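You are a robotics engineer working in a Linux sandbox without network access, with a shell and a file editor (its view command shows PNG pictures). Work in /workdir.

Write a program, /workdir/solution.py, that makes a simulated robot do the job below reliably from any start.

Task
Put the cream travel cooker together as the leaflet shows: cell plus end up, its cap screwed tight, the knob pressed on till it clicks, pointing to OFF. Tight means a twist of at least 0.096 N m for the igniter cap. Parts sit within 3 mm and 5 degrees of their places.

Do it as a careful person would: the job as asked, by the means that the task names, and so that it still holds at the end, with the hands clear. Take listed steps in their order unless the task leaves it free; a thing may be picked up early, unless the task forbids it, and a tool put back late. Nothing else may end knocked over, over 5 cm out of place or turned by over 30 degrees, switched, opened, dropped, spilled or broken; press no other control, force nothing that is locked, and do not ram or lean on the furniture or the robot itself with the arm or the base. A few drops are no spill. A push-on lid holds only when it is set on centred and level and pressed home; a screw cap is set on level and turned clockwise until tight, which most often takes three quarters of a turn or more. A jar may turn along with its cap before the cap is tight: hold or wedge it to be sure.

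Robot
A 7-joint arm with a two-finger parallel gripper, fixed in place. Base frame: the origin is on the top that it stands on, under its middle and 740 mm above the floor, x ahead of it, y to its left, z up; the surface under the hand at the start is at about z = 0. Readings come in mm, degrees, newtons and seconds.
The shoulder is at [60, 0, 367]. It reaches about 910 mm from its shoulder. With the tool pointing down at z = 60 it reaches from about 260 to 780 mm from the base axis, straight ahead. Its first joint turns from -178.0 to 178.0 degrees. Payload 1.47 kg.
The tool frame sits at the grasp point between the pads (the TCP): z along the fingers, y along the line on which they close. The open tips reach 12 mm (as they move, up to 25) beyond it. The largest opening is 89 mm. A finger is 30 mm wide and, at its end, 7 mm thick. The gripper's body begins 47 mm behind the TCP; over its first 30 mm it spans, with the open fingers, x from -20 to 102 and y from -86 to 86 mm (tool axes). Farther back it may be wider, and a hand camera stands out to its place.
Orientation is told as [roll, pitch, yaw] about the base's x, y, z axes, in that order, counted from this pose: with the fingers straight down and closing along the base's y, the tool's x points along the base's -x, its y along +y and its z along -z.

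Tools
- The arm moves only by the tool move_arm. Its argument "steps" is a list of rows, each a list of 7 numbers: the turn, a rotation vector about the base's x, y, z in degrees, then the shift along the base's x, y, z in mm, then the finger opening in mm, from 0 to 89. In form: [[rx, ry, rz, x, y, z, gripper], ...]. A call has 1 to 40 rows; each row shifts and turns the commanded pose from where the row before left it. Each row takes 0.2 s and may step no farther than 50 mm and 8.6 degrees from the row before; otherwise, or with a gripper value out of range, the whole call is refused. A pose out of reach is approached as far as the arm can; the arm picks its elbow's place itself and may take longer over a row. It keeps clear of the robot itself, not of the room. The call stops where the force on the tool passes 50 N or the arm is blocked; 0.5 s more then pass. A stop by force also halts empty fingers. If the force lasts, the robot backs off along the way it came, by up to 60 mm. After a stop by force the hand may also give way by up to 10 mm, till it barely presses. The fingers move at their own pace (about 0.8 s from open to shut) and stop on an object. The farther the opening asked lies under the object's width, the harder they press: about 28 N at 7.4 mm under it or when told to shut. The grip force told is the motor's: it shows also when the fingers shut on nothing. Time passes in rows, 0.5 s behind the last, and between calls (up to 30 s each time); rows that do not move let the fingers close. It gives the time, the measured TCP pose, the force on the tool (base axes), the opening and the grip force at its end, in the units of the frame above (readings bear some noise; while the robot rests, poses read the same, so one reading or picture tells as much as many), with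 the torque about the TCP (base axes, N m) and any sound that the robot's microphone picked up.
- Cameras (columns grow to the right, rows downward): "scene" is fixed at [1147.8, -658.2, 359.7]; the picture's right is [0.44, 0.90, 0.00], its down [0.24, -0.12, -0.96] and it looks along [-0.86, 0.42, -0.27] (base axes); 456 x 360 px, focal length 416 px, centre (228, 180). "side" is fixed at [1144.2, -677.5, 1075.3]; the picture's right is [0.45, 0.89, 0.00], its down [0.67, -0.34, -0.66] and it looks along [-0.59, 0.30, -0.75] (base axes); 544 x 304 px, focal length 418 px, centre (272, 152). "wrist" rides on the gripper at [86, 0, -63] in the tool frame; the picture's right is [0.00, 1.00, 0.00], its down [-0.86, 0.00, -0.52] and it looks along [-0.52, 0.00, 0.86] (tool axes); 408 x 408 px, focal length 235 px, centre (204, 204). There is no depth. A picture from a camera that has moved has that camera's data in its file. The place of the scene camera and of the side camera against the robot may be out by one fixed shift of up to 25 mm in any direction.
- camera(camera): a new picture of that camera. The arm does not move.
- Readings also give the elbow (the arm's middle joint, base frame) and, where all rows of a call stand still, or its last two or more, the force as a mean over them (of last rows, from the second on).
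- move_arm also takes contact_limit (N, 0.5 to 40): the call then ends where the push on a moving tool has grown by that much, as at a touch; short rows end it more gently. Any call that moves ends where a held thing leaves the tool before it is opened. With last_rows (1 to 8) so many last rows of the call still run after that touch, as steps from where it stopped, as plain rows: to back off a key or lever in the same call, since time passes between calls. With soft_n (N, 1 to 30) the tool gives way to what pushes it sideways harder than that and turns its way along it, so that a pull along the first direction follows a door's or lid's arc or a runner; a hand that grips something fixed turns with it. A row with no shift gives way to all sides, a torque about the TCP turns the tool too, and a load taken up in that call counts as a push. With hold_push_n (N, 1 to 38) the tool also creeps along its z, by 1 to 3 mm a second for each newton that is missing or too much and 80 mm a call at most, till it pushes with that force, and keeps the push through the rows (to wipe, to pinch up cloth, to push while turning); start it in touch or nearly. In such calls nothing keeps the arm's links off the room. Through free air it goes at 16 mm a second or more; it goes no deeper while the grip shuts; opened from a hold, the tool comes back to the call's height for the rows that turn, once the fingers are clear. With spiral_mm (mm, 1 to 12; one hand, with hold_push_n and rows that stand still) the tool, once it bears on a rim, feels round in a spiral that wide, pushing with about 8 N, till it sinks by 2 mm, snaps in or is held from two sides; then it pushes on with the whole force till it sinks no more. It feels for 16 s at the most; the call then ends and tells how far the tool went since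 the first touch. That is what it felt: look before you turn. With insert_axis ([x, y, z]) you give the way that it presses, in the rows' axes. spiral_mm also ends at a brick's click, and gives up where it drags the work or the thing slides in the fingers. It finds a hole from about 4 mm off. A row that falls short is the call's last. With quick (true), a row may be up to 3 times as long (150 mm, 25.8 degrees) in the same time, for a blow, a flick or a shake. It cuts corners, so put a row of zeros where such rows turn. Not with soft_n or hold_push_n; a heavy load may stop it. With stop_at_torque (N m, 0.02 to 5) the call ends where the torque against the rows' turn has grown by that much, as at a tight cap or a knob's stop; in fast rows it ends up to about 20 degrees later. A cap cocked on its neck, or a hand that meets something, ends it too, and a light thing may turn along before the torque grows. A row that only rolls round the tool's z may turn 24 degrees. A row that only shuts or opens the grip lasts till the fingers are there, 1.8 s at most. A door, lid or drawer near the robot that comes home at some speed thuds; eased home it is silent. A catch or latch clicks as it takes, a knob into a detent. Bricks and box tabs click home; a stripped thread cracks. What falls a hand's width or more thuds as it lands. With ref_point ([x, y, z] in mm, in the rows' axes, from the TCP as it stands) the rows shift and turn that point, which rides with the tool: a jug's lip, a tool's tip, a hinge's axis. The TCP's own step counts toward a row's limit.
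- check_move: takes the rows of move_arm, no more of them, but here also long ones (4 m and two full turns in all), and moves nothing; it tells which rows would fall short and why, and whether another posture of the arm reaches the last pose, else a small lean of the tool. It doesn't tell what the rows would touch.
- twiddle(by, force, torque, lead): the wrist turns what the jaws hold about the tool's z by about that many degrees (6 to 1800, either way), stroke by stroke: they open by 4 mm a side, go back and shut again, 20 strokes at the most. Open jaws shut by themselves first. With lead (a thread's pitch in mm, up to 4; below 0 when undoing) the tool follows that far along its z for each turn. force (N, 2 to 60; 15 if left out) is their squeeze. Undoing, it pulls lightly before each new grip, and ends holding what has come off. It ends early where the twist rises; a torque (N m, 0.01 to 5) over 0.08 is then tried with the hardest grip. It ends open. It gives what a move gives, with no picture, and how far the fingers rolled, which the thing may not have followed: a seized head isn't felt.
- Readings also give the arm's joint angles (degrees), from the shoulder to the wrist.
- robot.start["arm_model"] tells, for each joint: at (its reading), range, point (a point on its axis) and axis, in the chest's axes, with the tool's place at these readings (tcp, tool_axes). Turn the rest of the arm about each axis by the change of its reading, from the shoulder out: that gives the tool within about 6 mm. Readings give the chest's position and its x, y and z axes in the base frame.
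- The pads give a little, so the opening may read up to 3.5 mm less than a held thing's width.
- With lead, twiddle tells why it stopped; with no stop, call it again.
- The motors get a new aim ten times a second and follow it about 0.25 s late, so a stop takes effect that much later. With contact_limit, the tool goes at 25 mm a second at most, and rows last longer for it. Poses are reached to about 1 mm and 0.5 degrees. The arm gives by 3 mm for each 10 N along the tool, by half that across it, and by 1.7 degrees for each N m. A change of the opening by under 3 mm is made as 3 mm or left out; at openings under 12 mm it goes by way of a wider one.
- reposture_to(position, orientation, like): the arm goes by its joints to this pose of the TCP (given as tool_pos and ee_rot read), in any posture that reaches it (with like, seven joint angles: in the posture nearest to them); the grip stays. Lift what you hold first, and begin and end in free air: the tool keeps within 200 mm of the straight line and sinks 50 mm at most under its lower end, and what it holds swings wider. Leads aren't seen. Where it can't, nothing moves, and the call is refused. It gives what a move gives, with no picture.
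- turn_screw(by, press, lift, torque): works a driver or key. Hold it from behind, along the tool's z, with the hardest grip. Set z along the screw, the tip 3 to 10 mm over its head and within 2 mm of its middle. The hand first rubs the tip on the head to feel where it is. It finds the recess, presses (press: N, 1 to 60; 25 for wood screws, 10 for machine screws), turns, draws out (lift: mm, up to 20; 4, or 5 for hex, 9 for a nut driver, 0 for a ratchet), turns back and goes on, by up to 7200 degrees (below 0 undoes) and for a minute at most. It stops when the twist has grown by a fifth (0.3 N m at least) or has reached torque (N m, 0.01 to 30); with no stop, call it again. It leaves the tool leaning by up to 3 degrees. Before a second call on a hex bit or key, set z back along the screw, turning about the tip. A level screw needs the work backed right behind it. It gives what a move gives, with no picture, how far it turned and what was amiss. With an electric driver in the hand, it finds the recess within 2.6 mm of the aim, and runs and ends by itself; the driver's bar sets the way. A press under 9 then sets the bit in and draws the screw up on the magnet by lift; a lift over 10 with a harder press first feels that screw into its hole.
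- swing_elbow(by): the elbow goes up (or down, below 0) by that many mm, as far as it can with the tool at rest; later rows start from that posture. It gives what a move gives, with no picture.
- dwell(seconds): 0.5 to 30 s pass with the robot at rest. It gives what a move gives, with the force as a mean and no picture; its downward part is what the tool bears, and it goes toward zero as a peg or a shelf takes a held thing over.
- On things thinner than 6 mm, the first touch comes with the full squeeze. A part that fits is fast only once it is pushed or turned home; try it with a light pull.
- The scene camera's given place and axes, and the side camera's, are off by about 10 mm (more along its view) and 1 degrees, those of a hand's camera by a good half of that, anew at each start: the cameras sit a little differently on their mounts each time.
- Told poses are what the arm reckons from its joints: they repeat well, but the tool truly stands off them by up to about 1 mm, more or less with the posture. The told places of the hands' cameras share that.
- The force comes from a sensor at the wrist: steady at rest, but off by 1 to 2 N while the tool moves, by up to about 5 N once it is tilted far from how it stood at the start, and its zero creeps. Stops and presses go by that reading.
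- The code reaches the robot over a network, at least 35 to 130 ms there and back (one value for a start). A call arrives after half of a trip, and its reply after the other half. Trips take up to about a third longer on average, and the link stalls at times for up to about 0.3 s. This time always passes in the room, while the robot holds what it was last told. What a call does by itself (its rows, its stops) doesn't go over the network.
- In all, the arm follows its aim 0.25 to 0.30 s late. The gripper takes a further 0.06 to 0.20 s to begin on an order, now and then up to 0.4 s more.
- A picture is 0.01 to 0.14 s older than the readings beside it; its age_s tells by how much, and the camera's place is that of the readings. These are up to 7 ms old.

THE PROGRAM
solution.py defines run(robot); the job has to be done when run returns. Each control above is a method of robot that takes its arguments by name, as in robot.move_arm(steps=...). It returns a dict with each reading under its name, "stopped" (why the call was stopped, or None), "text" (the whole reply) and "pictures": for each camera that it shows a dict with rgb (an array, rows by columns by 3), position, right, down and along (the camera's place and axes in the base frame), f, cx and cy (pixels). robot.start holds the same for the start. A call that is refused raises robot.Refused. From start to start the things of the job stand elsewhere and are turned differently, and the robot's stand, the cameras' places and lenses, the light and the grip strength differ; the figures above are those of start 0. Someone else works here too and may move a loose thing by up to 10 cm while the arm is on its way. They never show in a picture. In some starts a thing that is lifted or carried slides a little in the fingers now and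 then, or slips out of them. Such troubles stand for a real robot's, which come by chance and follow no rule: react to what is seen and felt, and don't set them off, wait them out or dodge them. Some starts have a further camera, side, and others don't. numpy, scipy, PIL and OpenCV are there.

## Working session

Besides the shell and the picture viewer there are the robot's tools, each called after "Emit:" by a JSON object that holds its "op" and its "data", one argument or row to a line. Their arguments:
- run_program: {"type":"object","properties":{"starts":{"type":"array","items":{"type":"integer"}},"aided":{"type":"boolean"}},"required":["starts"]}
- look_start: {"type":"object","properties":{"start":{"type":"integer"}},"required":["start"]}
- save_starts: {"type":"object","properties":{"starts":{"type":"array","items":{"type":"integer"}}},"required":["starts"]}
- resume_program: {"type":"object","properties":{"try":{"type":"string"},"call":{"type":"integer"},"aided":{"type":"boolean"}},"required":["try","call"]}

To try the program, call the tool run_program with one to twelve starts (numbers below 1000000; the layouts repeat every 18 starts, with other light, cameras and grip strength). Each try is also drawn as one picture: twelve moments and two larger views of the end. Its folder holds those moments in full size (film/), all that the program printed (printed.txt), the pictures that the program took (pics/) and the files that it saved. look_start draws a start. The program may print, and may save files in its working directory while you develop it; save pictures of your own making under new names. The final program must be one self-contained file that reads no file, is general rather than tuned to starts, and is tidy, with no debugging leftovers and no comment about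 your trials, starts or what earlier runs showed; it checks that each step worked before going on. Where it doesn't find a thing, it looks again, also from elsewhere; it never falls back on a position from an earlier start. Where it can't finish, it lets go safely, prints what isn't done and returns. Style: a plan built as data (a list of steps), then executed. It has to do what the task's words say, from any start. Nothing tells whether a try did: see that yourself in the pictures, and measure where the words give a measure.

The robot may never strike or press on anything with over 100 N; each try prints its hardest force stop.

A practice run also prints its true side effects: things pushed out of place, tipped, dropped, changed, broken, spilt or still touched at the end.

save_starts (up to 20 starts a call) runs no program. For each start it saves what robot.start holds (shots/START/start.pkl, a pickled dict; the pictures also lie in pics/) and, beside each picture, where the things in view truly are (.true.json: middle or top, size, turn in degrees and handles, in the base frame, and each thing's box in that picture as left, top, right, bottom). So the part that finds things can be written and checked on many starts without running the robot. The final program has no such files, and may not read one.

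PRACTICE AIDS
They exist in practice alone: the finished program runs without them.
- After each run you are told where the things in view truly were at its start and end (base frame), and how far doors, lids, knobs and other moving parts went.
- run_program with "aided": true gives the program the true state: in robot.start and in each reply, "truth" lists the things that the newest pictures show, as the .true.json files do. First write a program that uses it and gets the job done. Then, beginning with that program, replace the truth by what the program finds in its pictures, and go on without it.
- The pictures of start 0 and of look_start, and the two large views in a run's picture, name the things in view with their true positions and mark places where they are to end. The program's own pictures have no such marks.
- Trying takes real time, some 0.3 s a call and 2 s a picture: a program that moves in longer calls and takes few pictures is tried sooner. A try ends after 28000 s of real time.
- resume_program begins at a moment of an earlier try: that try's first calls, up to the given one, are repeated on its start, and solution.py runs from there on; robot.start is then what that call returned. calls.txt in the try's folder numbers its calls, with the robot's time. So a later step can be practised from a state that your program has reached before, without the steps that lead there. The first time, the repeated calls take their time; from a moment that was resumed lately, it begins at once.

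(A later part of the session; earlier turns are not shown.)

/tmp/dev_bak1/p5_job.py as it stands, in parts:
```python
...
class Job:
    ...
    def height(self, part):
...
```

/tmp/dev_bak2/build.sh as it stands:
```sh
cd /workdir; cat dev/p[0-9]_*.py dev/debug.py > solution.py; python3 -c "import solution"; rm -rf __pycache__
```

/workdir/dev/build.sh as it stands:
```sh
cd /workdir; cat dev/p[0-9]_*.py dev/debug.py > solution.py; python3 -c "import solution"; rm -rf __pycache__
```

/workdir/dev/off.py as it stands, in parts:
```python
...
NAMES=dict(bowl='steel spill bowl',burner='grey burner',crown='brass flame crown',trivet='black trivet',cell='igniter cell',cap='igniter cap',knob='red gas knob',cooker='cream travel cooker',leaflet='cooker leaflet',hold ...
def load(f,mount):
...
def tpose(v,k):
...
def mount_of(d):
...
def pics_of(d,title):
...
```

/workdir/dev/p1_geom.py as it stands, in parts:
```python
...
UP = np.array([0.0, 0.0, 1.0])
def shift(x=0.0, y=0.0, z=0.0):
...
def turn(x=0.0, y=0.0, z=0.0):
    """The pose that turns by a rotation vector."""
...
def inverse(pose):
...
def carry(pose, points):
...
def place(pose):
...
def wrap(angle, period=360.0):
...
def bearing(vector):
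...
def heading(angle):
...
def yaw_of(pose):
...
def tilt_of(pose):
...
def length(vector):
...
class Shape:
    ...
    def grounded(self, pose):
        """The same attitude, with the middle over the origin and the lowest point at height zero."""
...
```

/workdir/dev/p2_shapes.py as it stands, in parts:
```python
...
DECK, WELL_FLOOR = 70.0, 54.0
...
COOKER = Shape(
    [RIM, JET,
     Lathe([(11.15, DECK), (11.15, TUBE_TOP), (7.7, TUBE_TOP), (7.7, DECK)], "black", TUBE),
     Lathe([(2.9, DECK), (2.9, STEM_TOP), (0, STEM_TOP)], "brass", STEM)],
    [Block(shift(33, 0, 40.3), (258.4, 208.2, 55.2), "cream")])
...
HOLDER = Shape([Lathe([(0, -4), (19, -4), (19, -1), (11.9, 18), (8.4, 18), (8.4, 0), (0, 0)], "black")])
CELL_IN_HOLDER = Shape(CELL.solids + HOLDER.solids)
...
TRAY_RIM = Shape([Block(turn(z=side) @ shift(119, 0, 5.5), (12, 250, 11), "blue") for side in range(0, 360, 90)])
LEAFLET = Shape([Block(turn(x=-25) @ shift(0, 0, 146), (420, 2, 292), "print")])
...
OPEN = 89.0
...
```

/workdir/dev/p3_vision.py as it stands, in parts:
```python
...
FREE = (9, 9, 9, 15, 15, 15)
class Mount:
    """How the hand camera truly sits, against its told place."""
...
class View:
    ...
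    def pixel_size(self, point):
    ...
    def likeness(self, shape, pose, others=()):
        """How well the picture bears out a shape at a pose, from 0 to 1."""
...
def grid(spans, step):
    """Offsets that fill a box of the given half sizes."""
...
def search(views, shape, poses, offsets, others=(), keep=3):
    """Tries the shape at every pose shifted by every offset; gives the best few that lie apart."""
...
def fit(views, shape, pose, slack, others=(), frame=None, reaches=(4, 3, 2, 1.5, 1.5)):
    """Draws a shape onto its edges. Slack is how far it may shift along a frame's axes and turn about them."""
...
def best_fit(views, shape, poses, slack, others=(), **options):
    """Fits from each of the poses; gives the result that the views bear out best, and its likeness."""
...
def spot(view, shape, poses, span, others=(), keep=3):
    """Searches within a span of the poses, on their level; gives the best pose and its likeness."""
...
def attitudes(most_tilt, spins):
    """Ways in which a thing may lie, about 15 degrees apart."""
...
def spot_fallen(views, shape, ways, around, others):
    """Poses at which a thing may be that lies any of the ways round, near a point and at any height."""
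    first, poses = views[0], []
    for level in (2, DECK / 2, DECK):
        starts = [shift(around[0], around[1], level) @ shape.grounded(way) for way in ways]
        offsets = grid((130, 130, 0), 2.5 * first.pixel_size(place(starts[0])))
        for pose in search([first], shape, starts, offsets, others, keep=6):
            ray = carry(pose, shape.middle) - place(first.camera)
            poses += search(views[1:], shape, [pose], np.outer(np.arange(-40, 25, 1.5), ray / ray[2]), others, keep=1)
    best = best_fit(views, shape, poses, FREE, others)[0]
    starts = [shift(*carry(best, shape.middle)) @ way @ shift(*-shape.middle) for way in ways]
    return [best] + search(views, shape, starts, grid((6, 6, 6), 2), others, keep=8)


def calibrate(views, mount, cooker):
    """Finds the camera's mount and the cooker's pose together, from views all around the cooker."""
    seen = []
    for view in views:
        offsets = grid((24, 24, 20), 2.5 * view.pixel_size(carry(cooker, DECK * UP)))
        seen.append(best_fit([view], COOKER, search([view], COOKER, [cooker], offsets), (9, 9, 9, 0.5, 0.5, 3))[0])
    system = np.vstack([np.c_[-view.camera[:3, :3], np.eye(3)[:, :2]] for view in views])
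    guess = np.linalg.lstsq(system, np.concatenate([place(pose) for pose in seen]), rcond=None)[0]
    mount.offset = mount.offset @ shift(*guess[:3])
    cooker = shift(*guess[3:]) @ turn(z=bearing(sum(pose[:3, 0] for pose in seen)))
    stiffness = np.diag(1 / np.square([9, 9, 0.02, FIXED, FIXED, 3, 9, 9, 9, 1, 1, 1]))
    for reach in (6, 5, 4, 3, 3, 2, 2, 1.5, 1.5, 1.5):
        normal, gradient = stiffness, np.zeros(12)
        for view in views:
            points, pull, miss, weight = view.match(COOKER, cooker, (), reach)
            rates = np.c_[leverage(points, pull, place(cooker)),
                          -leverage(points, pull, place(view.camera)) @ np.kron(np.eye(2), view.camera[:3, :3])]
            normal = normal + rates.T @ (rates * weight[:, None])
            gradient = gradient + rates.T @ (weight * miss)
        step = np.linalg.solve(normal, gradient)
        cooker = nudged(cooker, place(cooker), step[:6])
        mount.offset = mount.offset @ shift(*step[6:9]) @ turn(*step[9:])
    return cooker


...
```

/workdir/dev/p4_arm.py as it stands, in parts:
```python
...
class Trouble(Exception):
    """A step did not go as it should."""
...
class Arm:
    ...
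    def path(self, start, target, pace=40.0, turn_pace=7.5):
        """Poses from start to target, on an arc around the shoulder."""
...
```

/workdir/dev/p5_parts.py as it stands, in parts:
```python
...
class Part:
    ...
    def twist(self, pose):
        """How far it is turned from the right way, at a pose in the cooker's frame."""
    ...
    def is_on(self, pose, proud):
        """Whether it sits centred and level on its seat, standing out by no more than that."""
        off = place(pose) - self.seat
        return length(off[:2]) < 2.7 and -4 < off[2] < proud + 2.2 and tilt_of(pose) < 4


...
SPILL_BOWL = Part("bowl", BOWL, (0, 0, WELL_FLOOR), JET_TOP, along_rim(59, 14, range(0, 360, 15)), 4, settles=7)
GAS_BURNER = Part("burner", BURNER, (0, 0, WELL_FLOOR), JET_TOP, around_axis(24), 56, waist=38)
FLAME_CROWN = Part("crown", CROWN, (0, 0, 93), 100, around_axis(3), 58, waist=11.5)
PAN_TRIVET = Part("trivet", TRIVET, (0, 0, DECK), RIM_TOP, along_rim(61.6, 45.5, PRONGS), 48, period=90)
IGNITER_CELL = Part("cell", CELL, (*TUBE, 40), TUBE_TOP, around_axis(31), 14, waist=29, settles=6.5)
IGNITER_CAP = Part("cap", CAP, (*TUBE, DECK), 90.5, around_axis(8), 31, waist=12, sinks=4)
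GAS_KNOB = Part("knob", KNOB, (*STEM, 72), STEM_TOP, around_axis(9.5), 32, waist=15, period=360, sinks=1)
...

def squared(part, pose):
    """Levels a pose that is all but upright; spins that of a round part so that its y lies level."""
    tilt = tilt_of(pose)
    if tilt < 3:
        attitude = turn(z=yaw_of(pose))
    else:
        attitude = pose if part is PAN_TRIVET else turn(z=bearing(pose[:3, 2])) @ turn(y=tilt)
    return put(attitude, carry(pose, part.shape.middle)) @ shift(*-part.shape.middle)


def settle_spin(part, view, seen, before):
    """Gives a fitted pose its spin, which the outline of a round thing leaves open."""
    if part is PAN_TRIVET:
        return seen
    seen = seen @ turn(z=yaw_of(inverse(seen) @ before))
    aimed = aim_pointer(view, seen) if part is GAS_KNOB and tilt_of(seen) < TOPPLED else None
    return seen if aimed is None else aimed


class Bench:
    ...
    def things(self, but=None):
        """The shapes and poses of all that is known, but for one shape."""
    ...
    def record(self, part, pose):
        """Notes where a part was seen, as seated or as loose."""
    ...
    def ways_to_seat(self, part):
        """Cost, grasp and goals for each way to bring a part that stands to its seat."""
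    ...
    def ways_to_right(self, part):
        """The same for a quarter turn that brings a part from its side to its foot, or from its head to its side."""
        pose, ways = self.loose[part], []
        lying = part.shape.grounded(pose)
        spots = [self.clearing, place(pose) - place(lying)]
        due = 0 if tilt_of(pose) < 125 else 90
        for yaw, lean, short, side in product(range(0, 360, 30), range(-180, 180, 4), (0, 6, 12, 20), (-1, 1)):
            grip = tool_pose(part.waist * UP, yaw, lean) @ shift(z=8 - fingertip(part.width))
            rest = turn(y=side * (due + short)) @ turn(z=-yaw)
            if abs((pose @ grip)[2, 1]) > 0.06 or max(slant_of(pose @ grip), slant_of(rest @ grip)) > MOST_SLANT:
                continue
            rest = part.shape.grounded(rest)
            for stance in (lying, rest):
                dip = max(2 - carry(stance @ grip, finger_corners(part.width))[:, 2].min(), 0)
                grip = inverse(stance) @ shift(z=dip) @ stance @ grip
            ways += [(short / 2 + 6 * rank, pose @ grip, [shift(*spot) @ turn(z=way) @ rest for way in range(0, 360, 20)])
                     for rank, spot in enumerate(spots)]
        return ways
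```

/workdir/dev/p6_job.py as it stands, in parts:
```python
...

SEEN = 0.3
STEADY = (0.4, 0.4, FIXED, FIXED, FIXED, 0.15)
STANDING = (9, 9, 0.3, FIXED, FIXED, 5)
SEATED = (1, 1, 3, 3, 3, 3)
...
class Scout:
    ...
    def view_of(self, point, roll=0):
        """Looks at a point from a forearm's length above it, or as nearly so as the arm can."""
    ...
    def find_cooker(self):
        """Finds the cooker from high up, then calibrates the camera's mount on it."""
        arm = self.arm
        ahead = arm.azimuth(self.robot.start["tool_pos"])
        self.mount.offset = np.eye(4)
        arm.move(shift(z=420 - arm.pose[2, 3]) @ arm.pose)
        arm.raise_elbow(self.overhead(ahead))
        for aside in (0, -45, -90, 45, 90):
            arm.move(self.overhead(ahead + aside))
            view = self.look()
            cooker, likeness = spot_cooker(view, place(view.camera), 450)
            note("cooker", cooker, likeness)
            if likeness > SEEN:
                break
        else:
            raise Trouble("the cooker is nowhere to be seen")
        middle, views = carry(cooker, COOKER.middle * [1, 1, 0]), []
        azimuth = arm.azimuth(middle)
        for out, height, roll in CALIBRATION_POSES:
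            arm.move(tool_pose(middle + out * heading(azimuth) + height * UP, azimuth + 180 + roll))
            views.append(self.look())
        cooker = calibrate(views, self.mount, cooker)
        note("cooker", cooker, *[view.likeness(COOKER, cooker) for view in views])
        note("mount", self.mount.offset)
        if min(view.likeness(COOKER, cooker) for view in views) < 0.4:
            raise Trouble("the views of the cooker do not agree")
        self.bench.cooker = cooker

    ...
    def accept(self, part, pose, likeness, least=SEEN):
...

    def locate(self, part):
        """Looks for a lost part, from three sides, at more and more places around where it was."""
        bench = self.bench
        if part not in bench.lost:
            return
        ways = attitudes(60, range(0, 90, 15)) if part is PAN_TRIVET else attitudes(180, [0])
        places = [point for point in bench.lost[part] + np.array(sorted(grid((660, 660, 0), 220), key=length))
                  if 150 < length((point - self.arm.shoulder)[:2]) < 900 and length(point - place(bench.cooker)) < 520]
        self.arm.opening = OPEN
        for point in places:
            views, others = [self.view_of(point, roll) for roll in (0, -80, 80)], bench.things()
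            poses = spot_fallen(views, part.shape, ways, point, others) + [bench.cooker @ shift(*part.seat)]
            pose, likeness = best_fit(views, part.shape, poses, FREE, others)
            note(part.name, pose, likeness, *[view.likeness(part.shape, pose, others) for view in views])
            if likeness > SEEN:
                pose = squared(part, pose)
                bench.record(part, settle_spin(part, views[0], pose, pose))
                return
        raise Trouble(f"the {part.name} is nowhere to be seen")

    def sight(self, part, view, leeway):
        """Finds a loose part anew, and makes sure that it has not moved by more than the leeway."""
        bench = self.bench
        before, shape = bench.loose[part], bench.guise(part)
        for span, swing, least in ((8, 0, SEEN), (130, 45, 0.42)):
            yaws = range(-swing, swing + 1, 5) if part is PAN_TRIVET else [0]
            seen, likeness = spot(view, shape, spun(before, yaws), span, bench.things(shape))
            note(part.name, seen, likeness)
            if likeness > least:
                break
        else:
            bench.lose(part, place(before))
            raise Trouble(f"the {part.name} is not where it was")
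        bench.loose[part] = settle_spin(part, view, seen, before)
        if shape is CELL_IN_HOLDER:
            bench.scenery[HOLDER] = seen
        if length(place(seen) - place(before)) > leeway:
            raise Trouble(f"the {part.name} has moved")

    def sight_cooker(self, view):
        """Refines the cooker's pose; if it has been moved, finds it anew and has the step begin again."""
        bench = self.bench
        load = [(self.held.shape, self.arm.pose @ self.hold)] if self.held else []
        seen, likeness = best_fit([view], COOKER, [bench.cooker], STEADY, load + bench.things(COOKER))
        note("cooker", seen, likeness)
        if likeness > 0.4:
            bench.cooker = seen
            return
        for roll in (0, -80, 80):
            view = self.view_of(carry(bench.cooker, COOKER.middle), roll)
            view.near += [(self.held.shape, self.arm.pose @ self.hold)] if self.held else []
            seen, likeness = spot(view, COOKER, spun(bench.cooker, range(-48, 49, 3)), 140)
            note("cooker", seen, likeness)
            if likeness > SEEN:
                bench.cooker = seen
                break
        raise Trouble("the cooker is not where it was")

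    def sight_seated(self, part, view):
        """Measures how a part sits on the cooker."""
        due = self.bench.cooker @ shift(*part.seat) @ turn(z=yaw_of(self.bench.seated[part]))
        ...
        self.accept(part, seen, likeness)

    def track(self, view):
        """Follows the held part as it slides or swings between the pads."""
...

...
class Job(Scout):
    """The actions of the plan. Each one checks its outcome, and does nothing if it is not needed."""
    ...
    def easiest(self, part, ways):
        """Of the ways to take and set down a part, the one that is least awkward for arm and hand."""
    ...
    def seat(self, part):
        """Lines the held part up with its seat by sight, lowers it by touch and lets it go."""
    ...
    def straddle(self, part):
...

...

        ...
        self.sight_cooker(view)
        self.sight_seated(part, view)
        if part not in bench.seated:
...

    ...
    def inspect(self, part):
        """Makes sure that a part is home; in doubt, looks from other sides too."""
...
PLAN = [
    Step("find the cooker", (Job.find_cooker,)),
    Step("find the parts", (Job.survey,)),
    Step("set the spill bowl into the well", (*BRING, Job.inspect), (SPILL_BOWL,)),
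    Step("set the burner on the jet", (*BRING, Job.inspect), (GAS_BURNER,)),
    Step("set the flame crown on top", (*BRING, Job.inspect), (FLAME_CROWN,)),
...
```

```bash
cd /workdir && cat >> dev/off.py <<'E'

PARTS={p.name:p for p in (SPILL_BOWL,GAS_BURNER,FLAME_CROWN,PAN_TRIVET,IGNITER_CELL,IGNITER_CAP,GAS_KNOB)}
MID=dict(bowl=17,burner=23,crown=10,trivet=31,cell=25,cap=12,knob=11)
def note(*a): pass
class FakeRobot:
    start=pickle.load(open('/workdir/shots/0/start.pkl','rb')); Refused=ValueError
def fake(v,skip=None):
    j=Job(FakeRobot); t=v.o['tool']; j.arm.reading=dict(tool_pos=t[0],ee_rot=t[1],finger_gap=t[2],ft_force=[0,0,0]); j.bench.cooker=tpose(v,'cooker')
    for n,p in PARTS.items():
        if n!=skip and NAMES[n] in v.truth: j.bench.record(p,tpose(v,n))
    if NAMES['holder'] in v.truth: j.bench.scenery[HOLDER]=tpose(v,'holder')@shift(z=4)
    if NAMES['leaflet'] in v.truth: j.bench.scenery[LEAFLET]=tpose(v,'leaflet')
    t=v.truth['second draining tray']; j.bench.scenery[TRAY_RIM]=shift(*t['centre'][:2])@turn(z=t['yaw']); j.bench.clearing=carry(j.bench.scenery[TRAY_RIM],[-40,48,4])
    return j
E
cat > /tmp/e.py <<'E'
exec(open('/workdir/dev/off.py').read())
dirs=sorted(glob.glob('runs/013_start[12]')+glob.glob('runs/014_*'))
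for name,part in PARTS.items():
    E=[]
    for d in dirs:
        m=mount_of(d); hold=None; n=0
        for f,a in pics_of(d,name):
            v=load(f,m)
            if abs(v.o['tool'][2]-part.width)>3: continue
            j=fake(v,name); t=v.truth[NAMES[name]]
            if hold is None:
                sh=CELL_IN_HOLDER if name=='cell' else part.shape
                p,q=spot(v,sh,[tpose(v,name)],5); hold=inverse(v.tool)@p; e0=v.tool[:3,:3].T@(carry(p,MID[name]*UP)-t['centre']); continue
            n+=1
            if n>3: break
            j.held,j.hold=part,hold; j.track(v); hold=j.hold; p=v.tool@hold
            e=v.tool[:3,:3].T@(carry(p,MID[name]*UP)-t['centre'])-e0
            E.append(np.r_[e,tilt_of(p)-t['tilt'],v.likeness(part.shape,p)])
            if length(e)>2.8 or abs(E[-1][3])>2.5: print('  ',f,E[-1])
    E=np.array(E); print(name,len(E),'mean',E.mean(0),'sd',E.std(0),'minq',E[:,4].min())
E
python3 /tmp/e.py &
cat > /tmp/f.py <<'E'
exec(open('/workdir/dev/off.py').read())
dirs=sorted(glob.glob('runs/013_start[12]')+glob.glob('runs/014_*')); rng=np.random.default_rng(0)
out=[]
for name,part in PARTS.items():
    G=[];B=[];S=[]
    for d in dirs:
        m=mount_of(d)
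        l=[x for x in open(d+'/log.txt') if '# cooker' in x][-1]; n=[float(x) for x in re.findall(r'-?\d+\.\d+',l)]; ck=shift(*n[:2])@turn(z=n[3])
        for f,a in pics_of(d,name):
            if a=='pick': continue
            v=load(f,m); j=fake(v)
            if length(place(v.tool)[:2]-place(ck)[:2])>170 or length(place(j.bench.cooker)-place(ck))>5: continue
            o=j.bench.things(COOKER); c,q=best_fit([v],COOKER,[ck],STEADY,o); G.append(q)
            for k in range(3): B.append(best_fit([v],COOKER,[shift(*rng.uniform(8,40)*heading(rng.uniform(0,360)))@ck],STEADY,o)[1])
            if a=='inspect':
                j.bench.cooker=c; j.bench.loose.pop(part,None); j.bench.seated[part]=shift(*part.seat); j.sight_seated(part,v)
                if part not in j.bench.seated: out.append('not seated '+f); continue
                s=j.bench.seated[part]; S.append(np.r_[length((place(s)-part.seat)[:2]),s[2,3]-part.seat[2],tilt_of(s),part.twist(s),v.likeness(part.shape,c@s,j.bench.things(part.shape))])
    out.append('%s cooker good min %s bad max %s seated min %s max %s'%(name,np.sort(G)[:3],np.sort(B)[-3:],np.min(S,0),np.max(S,0)))
print('\n'.join(out))
E
python3 /tmp/f.py > /tmp/f.out 2>&1; wait; cat /tmp/f.out
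```

```text
   runs/014_start0/v051.pkl [-1.29  0.98  1.48 -2.52  0.68]
bowl 28 mean [-0.09 -0.06  0.29  0.19  0.67] sd [0.53 0.49 0.39 0.6  0.05] minq 0.5581278800964355
burner 27 mean [-0.62 -0.01  0.33 -0.05  0.61] sd [0.56 0.67 0.35 0.45 0.05] minq 0.4837331473827362
crown 24 mean [-1.06  0.1   0.51  0.01  0.67] sd [0.38 0.55 0.42 0.33 0.07] minq 0.5089996457099915
trivet 21 mean [-0.25  0.14  0.09 -0.08  0.74] sd [0.49 0.69 0.34 0.6  0.04] minq 0.6579949259757996
cell 21 mean [-0.86 -0.09  0.66  0.08  0.59] sd [0.49 0.66 0.47 0.83 0.06] minq 0.49894222617149353
cap 21 mean [ 0.14 -0.37  0.08 -0.03  0.71] sd [0.71 0.66 0.38 0.45 0.08] minq 0.4450969398021698
knob 21 mean [0.33 0.21 0.57 0.08 0.65] sd [0.96 0.6  0.29 0.44 0.05] minq 0.5397268533706665
bowl cooker good min [0.5  0.52 0.53] bad max [0.15 0.15 0.2 ] seated min [ 0.25 -0.74  0.19  0.    0.72] max [1.05 0.48 1.13 0.   0.85]
burner cooker good min [0.52 0.52 0.54] bad max [0.19 0.2  0.24] seated min [ 0.08 -0.4   0.05  0.    0.64] max [1.13 0.23 0.81 0.   0.77]
crown cooker good min [0.54 0.57 0.59] bad max [0.18 0.19 0.21] seated min [ 0.39 -0.8   0.11  0.    0.53] max [ 0.89 -0.32  0.83  0.    0.75]
trivet cooker good min [0.56 0.6  0.61] bad max [0.27 0.34 0.36] seated min [ 0.33 -1.04  0.35 -0.61  0.69] max [0.86 0.32 0.85 0.31 0.78]
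cell cooker good min [0.66 0.67 0.68] bad max [0.2  0.2  0.21] seated min [ 0.33 -0.38  0.55  0.    0.43] max [0.93 2.11 2.41 0.   0.75]
cap cooker good min [0.65 0.66 0.67] bad max [0.14 0.15 0.36] seated min [ 0.05 -0.09  0.35  0.    0.77] max [0.7  1.11 0.86 0.   0.8 ]
knob cooker good min [0.37 0.46 0.5 ] bad max [0.25 0.26 0.32] seated min [ 0.28 -1.34  0.12 -1.71  0.63] max [ 1.36  0.66  2.71 13.01  0.84]
```

```bash
cd /workdir && python3 - <<'E'
p='dev/p6_job.py'; s=open(p).read()
s=s.replace('''            views, others = [self.view_of(point, roll) for roll in (0, -80, 80)], bench.things()
            poses = spot_fallen(views, part.shape, ways, point, others) + [bench.cooker @ shift(*part.seat)]
            pose, likeness = best_fit(views, part.shape, poses, FREE, others)
            note(part.name, pose, likeness, *[view.likeness(part.shape, pose, others) for view in views])
            if likeness > SEEN:
                pose = squared(part, pose)
                bench.record(part, settle_spin(part, views[0], pose, pose))
                return
''','''            views = [self.view_of(point, roll) for roll in (-80, 80, 0)][::-1]
            pose, likeness = self.on_seat(part, views)
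            if likeness < CLEARLY_SEEN:
                pose, likeness = spot_fallen(views, part.shape, ways, point, bench.things())
                pose = settle_spin(part, views[0], *[squared(part, pose)] * 2)
            note(part.name, pose, likeness, *[view.likeness(part.shape, pose, bench.things()) for view in views])
            if likeness > SEEN:
                bench.record(part, pose)
                return
''')
s=s.replace("SEEN = 0.3\n","SEEN, CLEARLY_SEEN = 0.3, 0.4\n").replace("(130, 45, 0.42)","(130, 45, CLEARLY_SEEN)").replace("if likeness > 0.4:","if likeness > CLEARLY_SEEN:").replace("for view in views) < 0.4:","for view in views) < CLEARLY_SEEN:")
a=s.index("    def sight_seated"); b=s.index("    def track")
s=s[:a]+'''    def on_seat(self, part, views):
        """The pose of a part that is taken to be on its seat, and how well the views bear it out."""
        due = self.bench.cooker @ shift(*part.seat)
        starts = [shift(z=rise) @ due for rise in (0, 2, 4, 7)]
        seen, likeness = best_fit(views, part.shape, starts, SEATED, self.bench.things(part.shape))
        seen = settle_spin(part, views[0], seen, due)
        note("seated", inverse(due) @ seen, likeness)
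        return seen, likeness

'''+s[b:]
s=s.replace("self.sight_seated(part, view)","self.accept(part, *self.on_seat(part, [view]))")
open(p,'w').write(s)
p='dev/p3_vision.py'; s=open(p).read()
s=s.replace('''    return [best] + search(views, shape, starts, grid((6, 6, 6), 2), others, keep=8)
''','''    poses = [best] + search(views, shape, starts, grid((6, 6, 6), 2), others, keep=8)
    return best_fit(views, shape, poses, FREE, others)
''').replace('''"""Poses at which a thing may be that lies any of the ways round, near a point and at any height."""''','''"""Finds a thing that lies any of the ways round, near a point and at any height; gives pose and likeness."""''')
open(p,'w').write(s)
p='dev/p5_parts.py'; s=open(p).read()
s=s.replace("off = place(pose) - self.seat\n","off = carry(pose, self.shape.middle) - self.shape.middle - self.seat\n")
open(p,'w').write(s)
E
cat > /tmp/g.py <<'E'
exec(open('/workdir/dev/off.py').read())
for d,names in eval(sys.argv[1]):
    m=mount_of(d); vs=[load(f,m) for f in sorted(glob.glob(d+'/v*.pkl'))[-3:]]
    for name in names:
        part=PARTS[name]; j=fake(vs[0],name); t0=time.time()
        ways = attitudes(60, range(0, 90, 15)) if part is PAN_TRIVET else attitudes(180, [0])
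        p,q=spot_fallen(vs,part.shape,ways,place(tpose(vs[0],names[0]))+[20,-30,0],j.bench.things())
        print(d,name,'q %.2f'%q,[round(v.likeness(part.shape,p,j.bench.things()),2) for v in vs],'err',carry(p,MID[name]*UP)-vs[0].truth[NAMES[name]]['centre'],'tilt %.1f'%tilt_of(p),'%.0fs'%(time.time()-t0),flush=True)
E
export OMP_NUM_THREADS=1 OPENBLAS_NUM_THREADS=1; timeout 550 python3 /tmp/g.py "[('runs/014_start6',['bowl','cell','knob']),('runs/014_start3',['trivet'])]" > /tmp/g1 2>&1 & timeout 550 python3 /tmp/g.py "[('runs/014_start9',['crown','cap','burner','cell'])]" > /tmp/g2 2>&1; wait; cat /tmp/g1 /tmp/g2
```

```text
runs/014_start6 bowl q 0.76 [0.74, 0.82, 0.72] err [-1.2  -0.93 -0.07] tilt 1.6 73s
runs/014_start6 cell q 0.43 [0.44, 0.4, 0.45] err [-1.66 -1.06 -0.02] tilt 0.6 85s
runs/014_start6 knob q 0.48 [0.73, 0.69, 0.0] err [ 1.79  0.24 -7.4 ] tilt 147.9 32s
runs/014_start3 trivet q 0.72 [0.75, 0.68, 0.74] err [-2.2   0.52  1.1 ] tilt 0.8 76s
runs/014_start9 crown q 0.68 [0.71, 0.69, 0.65] err [ 0.24 -1.14 -0.32] tilt 2.1 35s
runs/014_start9 cap q 0.78 [0.8, 0.76, 0.79] err [ 0.13 -1.35  0.83] tilt 1.8 55s
runs/014_start9 burner q 0.35 [0.36, 0.25, 0.45] err [-173.8   350.36  -68.23] tilt 45.8 74s
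runs/014_start9 cell q 0.61 [0.64, 0.6, 0.59] err [-27.31  83.9  -24.62] tilt 3.3 79s
```

```bash
cd /workdir && python3 - <<'E'
p='dev/p6_job.py'; s=open(p).read()
a=s.index("    def locate("); b=s.index("    def sight(")
s=s[:a]+'''    def examine(self, part, point):
        """Looks at a place from three sides; gives the likeliest pose of a part there, and its likeness."""
        views = [self.view_of(point * [1, 1, 0], roll) for roll in (-80, 80, 0)][::-1]
        pose, likeness = self.on_seat(part, views)
        if likeness < CLEARLY_SEEN:
            ways = attitudes(60, range(0, 90, 15)) if part is PAN_TRIVET else attitudes(180, [0])
            pose, likeness = spot_fallen(views, part.shape, ways, point, self.bench.things())
            pose = settle_spin(part, views[0], pose, turn(z=bearing(pose[:3, 2])) @ turn(y=tilt_of(pose)))
        note(part.name, pose, likeness, "tilt", tilt_of(pose), *[view.likeness(part.shape, pose, self.bench.things()) for view in views])
        return pose, likeness

    def locate(self, part):
        """Looks for a lost part where it was last, then at places farther and farther off."""
        bench = self.bench
        if part not in bench.lost:
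            return
        self.arm.opening = OPEN
        for point in bench.lost[part] + np.array(sorted(grid((660, 660, 0), 220), key=length)):
            if not 120 < length((point - self.arm.shoulder)[:2]) < 920 or length(point - place(bench.cooker)) > 560:
                continue
            pose, likeness = self.examine(part, point)
            if likeness > SEEN and length((place(pose) - point)[:2]) > 70:
                pose, likeness = self.examine(part, place(pose))
            if likeness > CLEARLY_SEEN:
                bench.record(part, pose)
                return
        raise Trouble(f"the {part.name} is nowhere to be seen")

'''+s[b:]
open(p,'w').write(s)
p='dev/p5_parts.py'; s=open(p).read()
a=s.index("def squared("); b=s.index("def settle_spin")
s=s[:a]+s[b:]
open(p,'w').write(s)
p='dev/p3_vision.py'; s=open(p).read()
a=s.index("    first, poses = views[0], []"); b=s.index("def calibrate(")
s=s[:a]+'''
    def best_of(starts):
        fitted = [fit(views, shape, start, FREE, others) for start in starts]
        return best_fit(views, shape, [pose for pose in fitted if carry(pose, shape.cloud)[:, 2].min() > -3], FREE, others)

    first, poses = views[0], []
    for level in (2, DECK / 2, DECK):
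        lying = [shift(around[0], around[1], level) @ shape.grounded(way) for way in ways]
        offsets = grid((130, 130, 0), 2.5 * first.pixel_size(place(lying[0])))
        for pose in search([first], shape, lying, offsets, others, keep=6):
            ray = carry(pose, shape.middle) - place(first.camera)
            poses += search(views[1:], shape, [pose], np.outer(np.arange(-25, 40, 1.5), ray / ray[2]), others, keep=1)
    best = best_of(poses)[0]
    turned = [shift(*carry(best, shape.middle)) @ way @ shift(*-shape.middle) for way in ways]
    return best_of([best] + search(views, shape, turned, grid((6, 6, 8), 2), others, keep=8))


'''+s[b:]
open(p,'w').write(s)
E
sh dev/build.sh; cat > /tmp/h.py <<'E'
exec(open('/workdir/dev/off.py').read())
def note(n,p,*a): print('   ',n,place(p),np.round(a,1))
for d in ['runs/014_start6','runs/014_start0']:
    m=mount_of(d); v=load(d+'/v030.pkl' if os.path.exists(d+'/v030.pkl') else pics_of(d,'bowl')[0][0],m); j=fake(v)
    for n,p in PARTS.items():
        t0=time.time(); j.easiest(p,j.bench.ways_to_seat(p)); print(n,'%.1fs'%(time.time()-t0))
        if p.waist:
          keep=j.bench.loose[p]
          for tilt,az in ((dict(burner=71,knob=103).get(n,90),40),(180,0)):
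            j.bench.loose[p]=shift(*j.bench.clearing)@p.shape.grounded(turn(z=az)@turn(y=tilt)); t0=time.time()
            try: j.easiest(p,j.bench.ways_to_right(p))
            except Trouble as t: print('   ',t)
            print('   tilt',tilt,'%.1fs'%(time.time()-t0))
        j.bench.record(p,j.bench.cooker@shift(*p.seat))
E
python3 /tmp/h.py | paste - - | cut -c1-130
```

```text
    grasp [321.79 -45.21  42.55] [ 0.8 80.8  0.   0.   0. ]	bowl 0.1s
    grasp [255.7   92.32  51.49] [4.1 0.6 8.  8.  0. ]	burner 0.0s
    grasp [280.61 -13.57  45.84] [ 2.1 32.3 19.  52.   0. ]	   tilt 71 0.6s
    grasp [271.78 -22.36  32.13] [ 2.7 23.5 28.  62.  90. ]	   tilt 180 1.6s
    grasp [334.    96.    28.23] [ 0.7 67.7  0.   0.   0. ]	crown 0.1s
    grasp [279.27 -14.7   43.42] [ 2.  26.1 38.  52.   0. ]	   tilt 90 0.6s
    grasp [266.33 -15.13  30.89] [   2.2 -131.    52.    38.    90. ]	   tilt 180 1.6s
    grasp [ 356.55 -553.34   72.42] [ 0.1 28.8  0.   0.   0. ]	trivet 0.0s
    grasp [387.   -72.    63.96] [ 0.  -1.6  0.   0.   0. ]	cell 0.1s
    grasp [276.54 -16.98  35.08] [ 2.2 27.4 34.  56.   0. ]	   tilt 90 0.6s
    grasp [276.88  -6.84  39.02] [ 2.2 37.7 36.  54.  90. ]	   tilt 180 1.5s
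    grasp [408.59  10.3   38.46] [ 5.  -7.4  8.   8.   0. ]	cap 0.2s
    grasp [278.35 -15.46  34.79] [ 2.6 27.3 34.  56.   0. ]	   tilt 90 0.5s
    grasp [277.86 -18.9   34.73] [ 2.2 21.1 36.  54.  90. ]	   tilt 180 1.4s
    grasp [424.    95.    38.05] [ 3.9 72.4  0.   0.   0. ]	knob 0.2s
    grasp [276.76 -16.8   34.71] [ 8.5 27.1 35.  56.  12. ]	   tilt 103 0.7s
    grasp [266.33 -12.51  32.94] [   2.2 -131.4   52.    38.    90. ]	   tilt 180 2.0s
    grasp [ 532.4  -330.6    42.55] [0. 6. 0. 0. 0.]	bowl 0.1s
    grasp [ 697.   -256.     49.61] [2.3 1.9 0.  0.  0. ]	burner 0.1s
    grasp [ 577.42 -265.06   44.64] [ 1.  56.6 31.  40.   0. ]	   tilt 71 0.8s
    grasp [ 561.09 -270.7    32.3 ] [  3.2 104.1  36.   54.   90. ]	   tilt 180 2.0s
    grasp [ 669.73 -337.54   31.39] [  6.2 -11.   15.   15.    0. ]	crown 0.1s
    grasp [ 571.84 -269.75   44.5 ] [ 6.8 56.3 34.  50.   6. ]	   tilt 90 0.8s
    grasp [ 565.77 -270.74   31.69] [   5.1 -108.3   44.    40.    96. ]	   tilt 180 2.3s
    grasp [ -50.59 -317.96   72.42] [0.  1.2 0.  0.  0. ]	trivet 0.0s
    grasp [ 524.   -402.     63.96] [0.  1.9 0.  0.  0. ]	cell 0.1s
    grasp [ 569.81 -271.45   35.01] [ 8.6 58.8 26.  52.  12. ]	   tilt 90 0.8s
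    grasp [ 570.63 -261.89   40.02] [ 5.1 73.1 36.  48.  96. ]	   tilt 180 2.0s
    grasp [ 605.94 -412.57   38.46] [  3.5 -54.3   8.    8.    0. ]	cap 0.2s
    grasp [ 569.22 -271.95   35.49] [ 9.  58.9 26.  52.  12. ]	   tilt 90 0.8s
    grasp [ 567.87 -267.09   33.73] [   5.6 -109.8   48.    36.    96. ]	   tilt 180 2.4s
    grasp [ 662.06 -405.     41.1 ] [ 6.5 -5.6 15.  15.   0. ]	knob 0.1s
    grasp [ 570.57 -270.81   35.03] [15.6 57.3 31.  52.  20. ]	   tilt 103 0.7s
    grasp [ 567.32 -268.05   33.58] [   5.2 -109.7   48.    36.    96. ]	   tilt 180 2.3s
```

```bash
cd /workdir && python3 - <<'E'
p='dev/p5_parts.py'; s=open(p).read()
s=s.replace('''        for yaw, lean, short, side in product(range(0, 360, 30), range(-180, 180, 4), (0, 6, 12, 20), (-1, 1)):''','''        shortfalls = np.arange(0, 0.6 * part.width, 6)  # the wider it is, the farther it rights itself
        for yaw, lean, short, side in product(range(0, 360, 30), range(-180, 180, 4), shortfalls, (-1, 1)):''')
open(p,'w').write(s)
E
sh dev/build.sh
cat > dev/judge.py <<'E'
exec(open('/workdir/dev/off.py').read())
Z=dict(bowl=71,burner=77,crown=103,trivet=101,cell=65,cap=82,knob=83)
for d in sorted(glob.glob('/workdir/runs/%s*'%sys.argv[1]),key=lambda d:int(d.split('start')[1])):
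    log=open(d+'/log.txt').read(); v=load(sorted(glob.glob(d+'/v*.pkl'))[-1],Mount()); bad=[]; worst=0
    if v.truth:
        c=tpose(v,'cooker')
        for n,p in PARTS.items():
            t=v.truth[NAMES[n]]; e=carry(inverse(c),t['centre'])-[*p.seat[:2],Z[n]]; y=wrap(t['yaw']-yaw_of(c),p.period) if p.period else 0; worst=max(worst,length(e))
            if length(e)>3.2 or t['tilt']>2 or abs(y)>2: bad.append('%s %s tilt %d yaw %d'%(n,e.round(),t['tilt'],y))
    F=max(length([float(x) for x in f.split()]) for f in re.findall(r' F\[(.*?)\]',log))
    print(os.path.basename(d),'worst %.1f'%worst,bad,'F%.0f'%F,'elbow',min(map(int,re.findall(r' el(\d+)',log))),'spirals',log.count('spiral_mm'),'troubles',log.count('TROUBLE'),log.splitlines()[-1])
E
```

```text
(no output)
```

Emit:
{"op": "run_program", "data": {
  "starts": [3,6,9,11,12,13],
  "aided": true
}}

```text
start 3: the program ran to its end; ended at 439 s after 231 calls; force stops 0; side effects: none; picture: runs/015_start3/film.png
truly, at the start (base frame, mm): cream travel cooker middle [618.0, -66.0, 42.0], turned 46.0 degrees; steel spill bowl middle [351.0, 24.0, 21.0], turned 142.0 degrees; grey burner middle [247.0, 78.0, 27.0], turned 142.0 degrees; brass flame crown middle [301.0, 143.0, 14.0], turned 142.0 degrees; black trivet middle [795.0, -305.0, 35.0], turned 136.0 degrees; igniter cell middle [457.0, 98.0, 33.0], turned 142.0 degrees; igniter cap middle [405.0, 139.0, 16.0], turned 142.0 degrees; red gas knob middle [349.0, 192.0, 15.0], turned -168.0 degrees; cell holder middle [457.0, 98.0, 15.0], turned 142.0 degrees; second draining tray middle [349.0, 87.0, 6.0], turned 142.0 degrees
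truly, at the end (base frame, mm): cream travel cooker middle [618.0, -65.0, 42.0], turned 46.0 degrees; steel spill bowl middle [603.0, -96.0, 71.0], turned 127.0 degrees; grey burner middle [603.0, -97.0, 77.0], turned 113.0 degrees; brass flame crown middle [603.0, -97.0, 103.0], turned 143.0 degrees; black trivet middle [603.0, -97.0, 101.0], turned 136.0 degrees; igniter cell middle [653.0, 34.0, 65.0], turned 130.0 degrees; igniter cap middle [652.0, 34.0, 82.0], turned 83.0 degrees; red gas knob middle [734.0, -44.0, 83.0], turned 44.0 degrees; first draining tray middle [795.0, -305.0, 6.0], turned 124.0 degrees; cell holder middle [456.0, 98.0, 15.0], turned 142.0 degrees
The cooker is put together.

start 6: the program ran to its end; ended at 473 s after 224 calls; force stops 0; side effects: none; picture: runs/015_start6/film.png
truly, at the start (base frame, mm): cream travel cooker middle [311.0, -275.0, 42.0], turned 88.0 degrees; steel spill bowl middle [266.0, -26.0, 21.0], turned 86.0 degrees; grey burner middle [253.0, 91.0, 27.0], turned 86.0 degrees; brass flame crown middle [334.0, 96.0, 14.0], turned -103.0 degrees; black trivet middle [323.0, -605.0, 35.0], turned 102.0 degrees; igniter cell middle [387.0, -72.0, 33.0], turned 86.0 degrees; igniter cap middle [412.0, 10.0, 16.0], turned 15.0 degrees; red gas knob middle [424.0, 95.0, 15.0], turned 157.0 degrees; cooker leaflet middle [28.0, -394.0, 133.0], turned 86.0 degrees
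truly, at the end (base frame, mm): cream travel cooker middle [310.0, -275.0, 42.0], turned 88.0 degrees; steel spill bowl middle [319.0, -308.0, 71.0], turned -50.0 degrees; grey burner middle [321.0, -308.0, 77.0], turned 4.0 degrees; brass flame crown middle [322.0, -308.0, 103.0], turned 120.0 degrees; black trivet middle [321.0, -309.0, 101.0], turned 88.0 degrees; igniter cell middle [270.0, -178.0, 65.0], turned 61.0 degrees; igniter cap middle [270.0, -177.0, 82.0], turned -132.0 degrees; red gas knob middle [383.0, -181.0, 83.0], turned 87.0 degrees; cell holder middle [387.0, -72.0, 15.0], turned 86.0 degrees; cooker leaflet middle [28.0, -394.0, 133.0], turned 86.0 degrees; first draining tray middle [322.0, -605.0, 6.0], turned 90.0 degrees; second draining tray middle [317.0, 11.0, 6.0], turned 86.0 degrees
The cooker is put together.

start 9: the program ran to its end; ended at 488 s after 249 calls; force stops 0; side effects: none; picture: runs/015_start9/film.png
truly, at the start (base frame, mm): cream travel cooker middle [328.0, -422.0, 42.0], turned 176.0 degrees; steel spill bowl middle [237.0, -176.0, 21.0], turned 92.0 degrees; grey burner middle [211.0, -61.0, 27.0], turned 92.0 degrees; brass flame crown middle [296.0, -62.0, 14.0], turned 92.0 degrees; black trivet middle [320.0, -732.0, 35.0], turned 98.0 degrees; igniter cell middle [361.0, -209.0, 33.0], turned 92.0 degrees; igniter cap middle [334.0, -123.0, 16.0], turned 10.0 degrees; red gas knob middle [381.0, -64.0, 15.0], turned 119.0 degrees; cell holder middle [361.0, -209.0, 15.0], turned 92.0 degrees; second draining tray middle [284.0, -134.0, 6.0], turned 92.0 degrees
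truly, at the end (base frame, mm): cream travel cooker middle [328.0, -422.0, 42.0], turned 176.0 degrees; steel spill bowl middle [363.0, -413.0, 71.0], turned 104.0 degrees; grey burner middle [363.0, -413.0, 77.0], turned 58.0 degrees; brass flame crown middle [362.0, -414.0, 103.0], turned 104.0 degrees; black trivet middle [362.0, -413.0, 101.0], turned 86.0 degrees; igniter cell middle [230.0, -460.0, 65.0], turned 78.0 degrees; igniter cap middle [230.0, -460.0, 82.0], turned -24.0 degrees; red gas knob middle [237.0, -347.0, 83.0], turned 176.0 degrees; cell holder middle [361.0, -209.0, 15.0], turned 92.0 degrees; cooker leaflet middle [17.0, -385.0, 133.0], turned 88.0 degrees; first draining tray middle [319.0, -733.0, 6.0], turned 86.0 degrees; second draining tray middle [284.0, -134.0, 6.0], turned 92.0 degrees
set the trivet on the deck: the trivet did not come up with the hand
press the knob on, pointing to OFF: the knob has moved
The cooker is put together.

start 11: the program ran to its end; ended at 511 s after 255 calls; force stops 0; side effects: none; picture: runs/015_start11/film.png
truly, at the start (base frame, mm): cream travel cooker middle [310.0, -395.0, 42.0], turned 91.0 degrees; steel spill bowl middle [229.0, -137.0, 21.0], turned 84.0 degrees; grey burner middle [218.0, -20.0, 27.0], turned 84.0 degrees; brass flame crown middle [302.0, -32.0, 14.0], turned 84.0 degrees; black trivet middle [297.0, -688.0, 35.0], turned 113.0 degrees; igniter cell middle [347.0, -187.0, 33.0], turned 84.0 degrees; igniter cap middle [354.0, -121.0, 16.0], turned 84.0 degrees; red gas knob middle [378.0, -26.0, 15.0], turned 112.0 degrees; cell holder middle [347.0, -187.0, 15.0], turned 84.0 degrees; second draining tray middle [280.0, -102.0,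 6.0], turned 84.0 degrees
truly, at the end (base frame, mm): cream travel cooker middle [310.0, -395.0, 42.0], turned 91.0 degrees; steel spill bowl middle [322.0, -427.0, 71.0], turned 115.0 degrees; grey burner middle [321.0, -428.0, 77.0], turned 40.0 degrees; brass flame crown middle [321.0, -428.0, 103.0], turned 103.0 degrees; black trivet middle [321.0, -428.0, 101.0], turned 91.0 degrees; igniter cell middle [263.0, -300.0, 65.0], turned 75.0 degrees; igniter cap middle [264.0, -300.0, 82.0], turned 60.0 degrees; red gas knob middle [377.0, -298.0, 83.0], turned 93.0 degrees; cell holder middle [347.0, -187.0, 15.0], turned 84.0 degrees; cooker leaflet middle [14.0, -452.0, 133.0], turned 86.0 degrees; first draining tray middle [298.0, -688.0, 6.0], turned 101.0 degrees; second draining tray middle [280.0, -102.0, 6.0], turned 84.0 degrees
screw the cap on tight: the cooker is not where it was
screw the cap on tight: the cooker is not where it was
screw the cap on tight: the cooker is not where it was
screw the cap on tight: the cooker is not where it was
The cooker is put together.

start 12: the program ran to its end; ended at 424 s after 224 calls; force stops 0; side effects: none; picture: runs/015_start12/film.png
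truly, at the start (base frame, mm): cream travel cooker middle [327.0, -378.0, 42.0], turned 93.0 degrees; steel spill bowl middle [277.0, -135.0, 21.0], turned 88.0 degrees; grey burner middle [258.0, -19.0, 27.0], turned 88.0 degrees; brass flame crown middle [343.0, -25.0, 14.0], turned 88.0 degrees; black trivet middle [375.0, -697.0, 35.0], turned 107.0 degrees; igniter cell middle [398.0, -176.0, 33.0], turned 88.0 degrees; igniter cap middle [400.0, -110.0, 16.0], turned 88.0 degrees; red gas knob middle [411.0, -34.0, 15.0], turned 138.0 degrees; cooker leaflet middle [9.0, -379.0, 133.0], turned 72.0 degrees
truly, at the end (base frame, mm): cream travel cooker middle [327.0, -378.0, 42.0], turned 93.0 degrees; steel spill bowl middle [340.0, -409.0, 71.0], turned 91.0 degrees; grey burner middle [340.0, -411.0, 77.0], turned 31.0 degrees; brass flame crown middle [340.0, -411.0, 103.0], turned -44.0 degrees; black trivet middle [339.0, -411.0, 101.0], turned -177.0 degrees; igniter cap middle [279.0, -284.0, 82.0], turned 63.0 degrees; red gas knob middle [391.0, -279.0, 83.0], turned 93.0 degrees; cell holder middle [398.0, -176.0, 15.0], turned 88.0 degrees; cooker leaflet middle [9.0, -379.0, 133.0], turned 72.0 degrees; first draining tray middle [375.0, -697.0, 6.0], turned 95.0 degrees; second draining tray middle [326.0, -96.0, 6.0], turned 88.0 degrees
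The cooker is put together.

start 13: the program ran to its end; ended at 495 s after 245 calls; force stops 0; side effects: none; picture: runs/015_start13/film.png
truly, at the start (base frame, mm): cream travel cooker middle [331.0, -407.0, 42.0], turned 177.0 degrees; steel spill bowl middle [260.0, -140.0, 21.0], turned 91.0 degrees; grey burner middle [237.0, -25.0, 27.0], turned 91.0 degrees; brass flame crown middle [322.0, -28.0, 14.0], turned 91.0 degrees; black trivet middle [291.0, -694.0, 35.0], turned 114.0 degrees; igniter cell middle [383.0, -177.0, 33.0], turned 91.0 degrees; igniter cap middle [382.0, -111.0, 16.0], turned 91.0 degrees; red gas knob middle [390.0, -34.0, 15.0], turned 141.0 degrees; cooker leaflet middle [-15.0, -446.0, 133.0], turned 93.0 degrees; cell holder middle [383.0, -177.0, 15.0], turned 91.0 degrees; first draining tray middle [291.0, -694.0, 6.0], turned 102.0 degrees
truly, at the end (base frame, mm): cream travel cooker middle [331.0, -407.0, 42.0], turned 177.0 degrees; steel spill bowl middle [364.0, -397.0, 71.0], turned 102.0 degrees; grey burner middle [364.0, -398.0, 77.0], turned 44.0 degrees; brass flame crown middle [365.0, -399.0, 103.0], turned 88.0 degrees; black trivet middle [365.0, -399.0, 101.0], turned 87.0 degrees; igniter cell middle [232.0, -446.0, 65.0], turned 80.0 degrees; igniter cap middle [233.0, -446.0, 82.0], turned 48.0 degrees; red gas knob middle [238.0, -334.0, 83.0], turned 176.0 degrees; cell holder middle [383.0, -177.0, 15.0], turned 91.0 degrees; first draining tray middle [291.0, -695.0, 6.0], turned 102.0 degrees; cooker leaflet middle [-15.0, -446.0, 133.0], turned 93.0 degrees; second draining tray middle [307.0, -100.0, 6.0], turned 91.0 degrees
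set the trivet on the deck: the trivet did not come up with the hand
The cooker is put together.
```

```bash
cd /workdir; python3 dev/judge.py 015; grep -B3 -A3 "TROUBLE" runs/015_start11/log.txt | cut -c1-170 | head -24; for s in 9 13; do grep -B1 -A16 "did not come" runs/015_start$s/log.txt | grep -v "pic$" | cut -c1-190| sed -n '1p;3,5p;11,12p'; done; grep -h "# cooker" runs/015*/log.txt | awk '{for(i=1;i<=NF;i++) if($i=="ERR") print $(i-1)}' | sort -n | head -30 | tr '\n' ' '
```

```text
015_start3 worst 1.2 [] F22 elbow 430 spirals 1 troubles 0 real 605 s, cpu 50 s
015_start6 worst 2.2 [] F30 elbow 514 spirals 3 troubles 0 real 662 s, cpu 50 s
015_start9 worst 1.4 [] F21 elbow 434 spirals 1 troubles 2 real 692 s, cpu 125 s
015_start11 worst 1.3 [] F25 elbow 459 spirals 1 troubles 4 real 671 s, cpu 77 s
015_start12 worst 1.4 [] F23 elbow 437 spirals 1 troubles 0 real 586 s, cpu 47 s
015_start13 worst 1.3 [] F24 elbow 449 spirals 1 troubles 1 real 690 s, cpu 119 s
169 t304 9x[-31 79 -129 130] g45  -> [342.2 -426.3 283.6] [0.2 -0.1 123.5] F[0.1 -0.1 0.2] T[0.01 0.01 -0.02] gap 44.3/0 q [-2 112 -0] el646 
170 pic
   # cooker [320.6 -426.5 0.0] yaw 91.1 zax [-0.0 -0.0] 0.57   ERR [-1.0 1.2 0.0] yaw 0.1 true tilt 0
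   # TROUBLE the cooker is not where it was
171 t312 3x[0 0 0 0] g45  -> [342.2 -426.2 283.6] [0.2 -0.1 123.5] F[0.2 -0.1 0.3] T[0.01 0.02 -0.02] gap 44.3/0 q [-2 112 -0] el646 
172 t314 11x[0 0 0 40] g45 {'contact_limit': 12} -> [342.0 -426.8 322.4] [0.2 -0.1 123.5] F[-0.3 -0.5 0.2] T[0.06 -0.05 -0.01] gap 44.3/0 q [-2 108 -0] el649 
   # == screw the cap on tight locate
--
178 t325 9x[-31 79 -128 130] g45  -> [341.7 -426.9 283.5] [-0.1 0.1 123.6] F[-0.2 -0.1 0.3] T[0.00 -0.03 -0.01] gap 44.3/0 q [-1 112 -0] el646 
179 pic
   # cooker [320.8 -426.6 0.0] yaw 91.1 zax [-0.0 -0.0] 0.58   ERR [-0.8 1.2 0.0] yaw 0.1 true tilt 0
   # TROUBLE the cooker is not where it was
180 t333 3x[0 0 0 0] g45  -> [341.6 -426.8 283.4] [-0.1 0.1 123.6] F[-0.1 0.0 0.1] T[-0.01 -0.03 0.00] gap 44.3/0 q [-1 112 -0] el646 
181 t336 11x[0 0 0 40] g45 {'contact_limit': 12} -> [341.9 -426.7 323.1] [-0.1 0.2 123.6] F[-0.3 -0.5 0.3] T[0.06 -0.06 -0.01] gap 44.3/0 q [-1 108 -0] el650 
   # == screw the cap on tight locate
--
187 t346 9x[-31 79 -128 130] g45  -> [342.4 -426.2 283.7] [0.0 0.2 123.4] F[-0.2 0.3 0.7] T[-0.06 -0.04 -0.01] gap 44.3/0 q [-4 112 -0] el646 
188 pic
   # cooker [320.6 -426.6 0.0] yaw 91.2 zax [-0.0 -0.0] 0.58   ERR [-1.1 1.2 0.0] yaw 0.2 true tilt 0
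   # TROUBLE the cooker is not where it was
189 t354 3x[0 0 0 0] g45  -> [342.3 -426.1 283.6] [0.0 0.2 123.4] F[-0.2 0.3 0.4] T[-0.06 -0.02 -0.01] gap 44.3/0 q [-4 112 -0] el646 
190 t357 11x[0 0 0 40] g45 {'contact_limit': 12} -> [342.3 -426.6 323.1] [0.0 0.2 123.4] F[-0.3 -0.2 0.1] T[0.02 -0.05 -0.02] gap 44.3/0 q [-5 108 -0] el650 
   # == screw the cap on tight locate
--
103 t187 10x[0 0 0 35] g0 {'contact_limit': 9} -> [351.7 -681.5 99.3] [0.1 15.2 143.3] F[0.2 0.1 -0.5] T[-0.04 0.03 -0.02] gap 35.6/1 q [8 61 -35] el450 !! stopped in row 6: the held thing l
104 t188 3x[0 0 0 0] g0  -> [351.7 -681.4 99.2] [0.1 15.1 143.3] F[0.2 0.2 -0.8] T[-0.06 0.01 -0.01] gap 0.0/22 q [8 61 -35] el450 
105 t189 3x[0 0 0 0] g14  -> [351.6 -681.4 99.1] [0.1 15.1 143.3] F[0.1 0.4 -0.8] T[-0.08 0.00 -0.02] gap 14.0/0 q [8 61 -35] el450 
106 t192 10x[0 -0 0 40] g14 {'contact_limit': 12} -> [352.0 -681.4 139.0] [0.1 15.1 143.3] F[0.2 0.1 -0.7] T[-0.03 0.00 -0.01] gap 14.0/0 q [8 62 -34] el471 
   # trivet [319.0 -735.5 4.5] yaw -167.9 zax [-0.7 -0.6] 0.49 tilt 0.89 0.48 0.49 0.51   ERR [-0.4 -1.8 0.5] yaw 4.1 true tilt 0
   # == set the trivet on the deck stand_up
104 t193 10x[0 0 0 35] g0 {'contact_limit': 9} -> [311.4 -636.9 109.1] [0.2 0.2 158.8] F[-0.1 -0.4 0.0] T[0.06 -0.01 0.01] gap 19.1/2 q [21 64 -38] el468 !! stopped in row 10: the held thing
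105 t194 3x[0 0 0 0] g0  -> [311.7 -637.0 109.1] [0.1 0.2 158.9] F[-0.2 -0.4 -0.1] T[0.06 -0.03 0.01] gap 0.0/20 q [21 63 -38] el467 
106 t196 3x[0 0 0 0] g14  -> [311.8 -636.9 109.1] [0.1 0.2 158.9] F[-0.1 -0.4 -0.1] T[0.06 -0.01 0.01] gap 14.0/0 q [21 63 -38] el467 
107 t199 11x[0 0 0 40] g14 {'contact_limit': 12} -> [311.6 -637.2 148.7] [0.1 0.2 158.9] F[0.1 0.0 -0.1] T[0.01 0.01 0.01] gap 14.0/0 q [21 63 -38] el485 
   # trivet [290.2 -692.2 4.5] yaw -151.3 zax [0.1 -0.9] 0.53 tilt 0.89 0.50 0.55 0.54   ERR [-0.7 -1.7 0.5] yaw 4.7 true tilt 0
   # == set the trivet on the deck stand_up
0.37 0.37 0.38 0.38 0.40 0.40 0.43 0.43 0.44 0.45 0.45 0.46 0.46 0.46 0.47 0.47 0.47 0.47 0.48 0.49 0.49 0.49 0.49 0.49 0.49 0.50 0.51 0.51 0.52 0.52 
```

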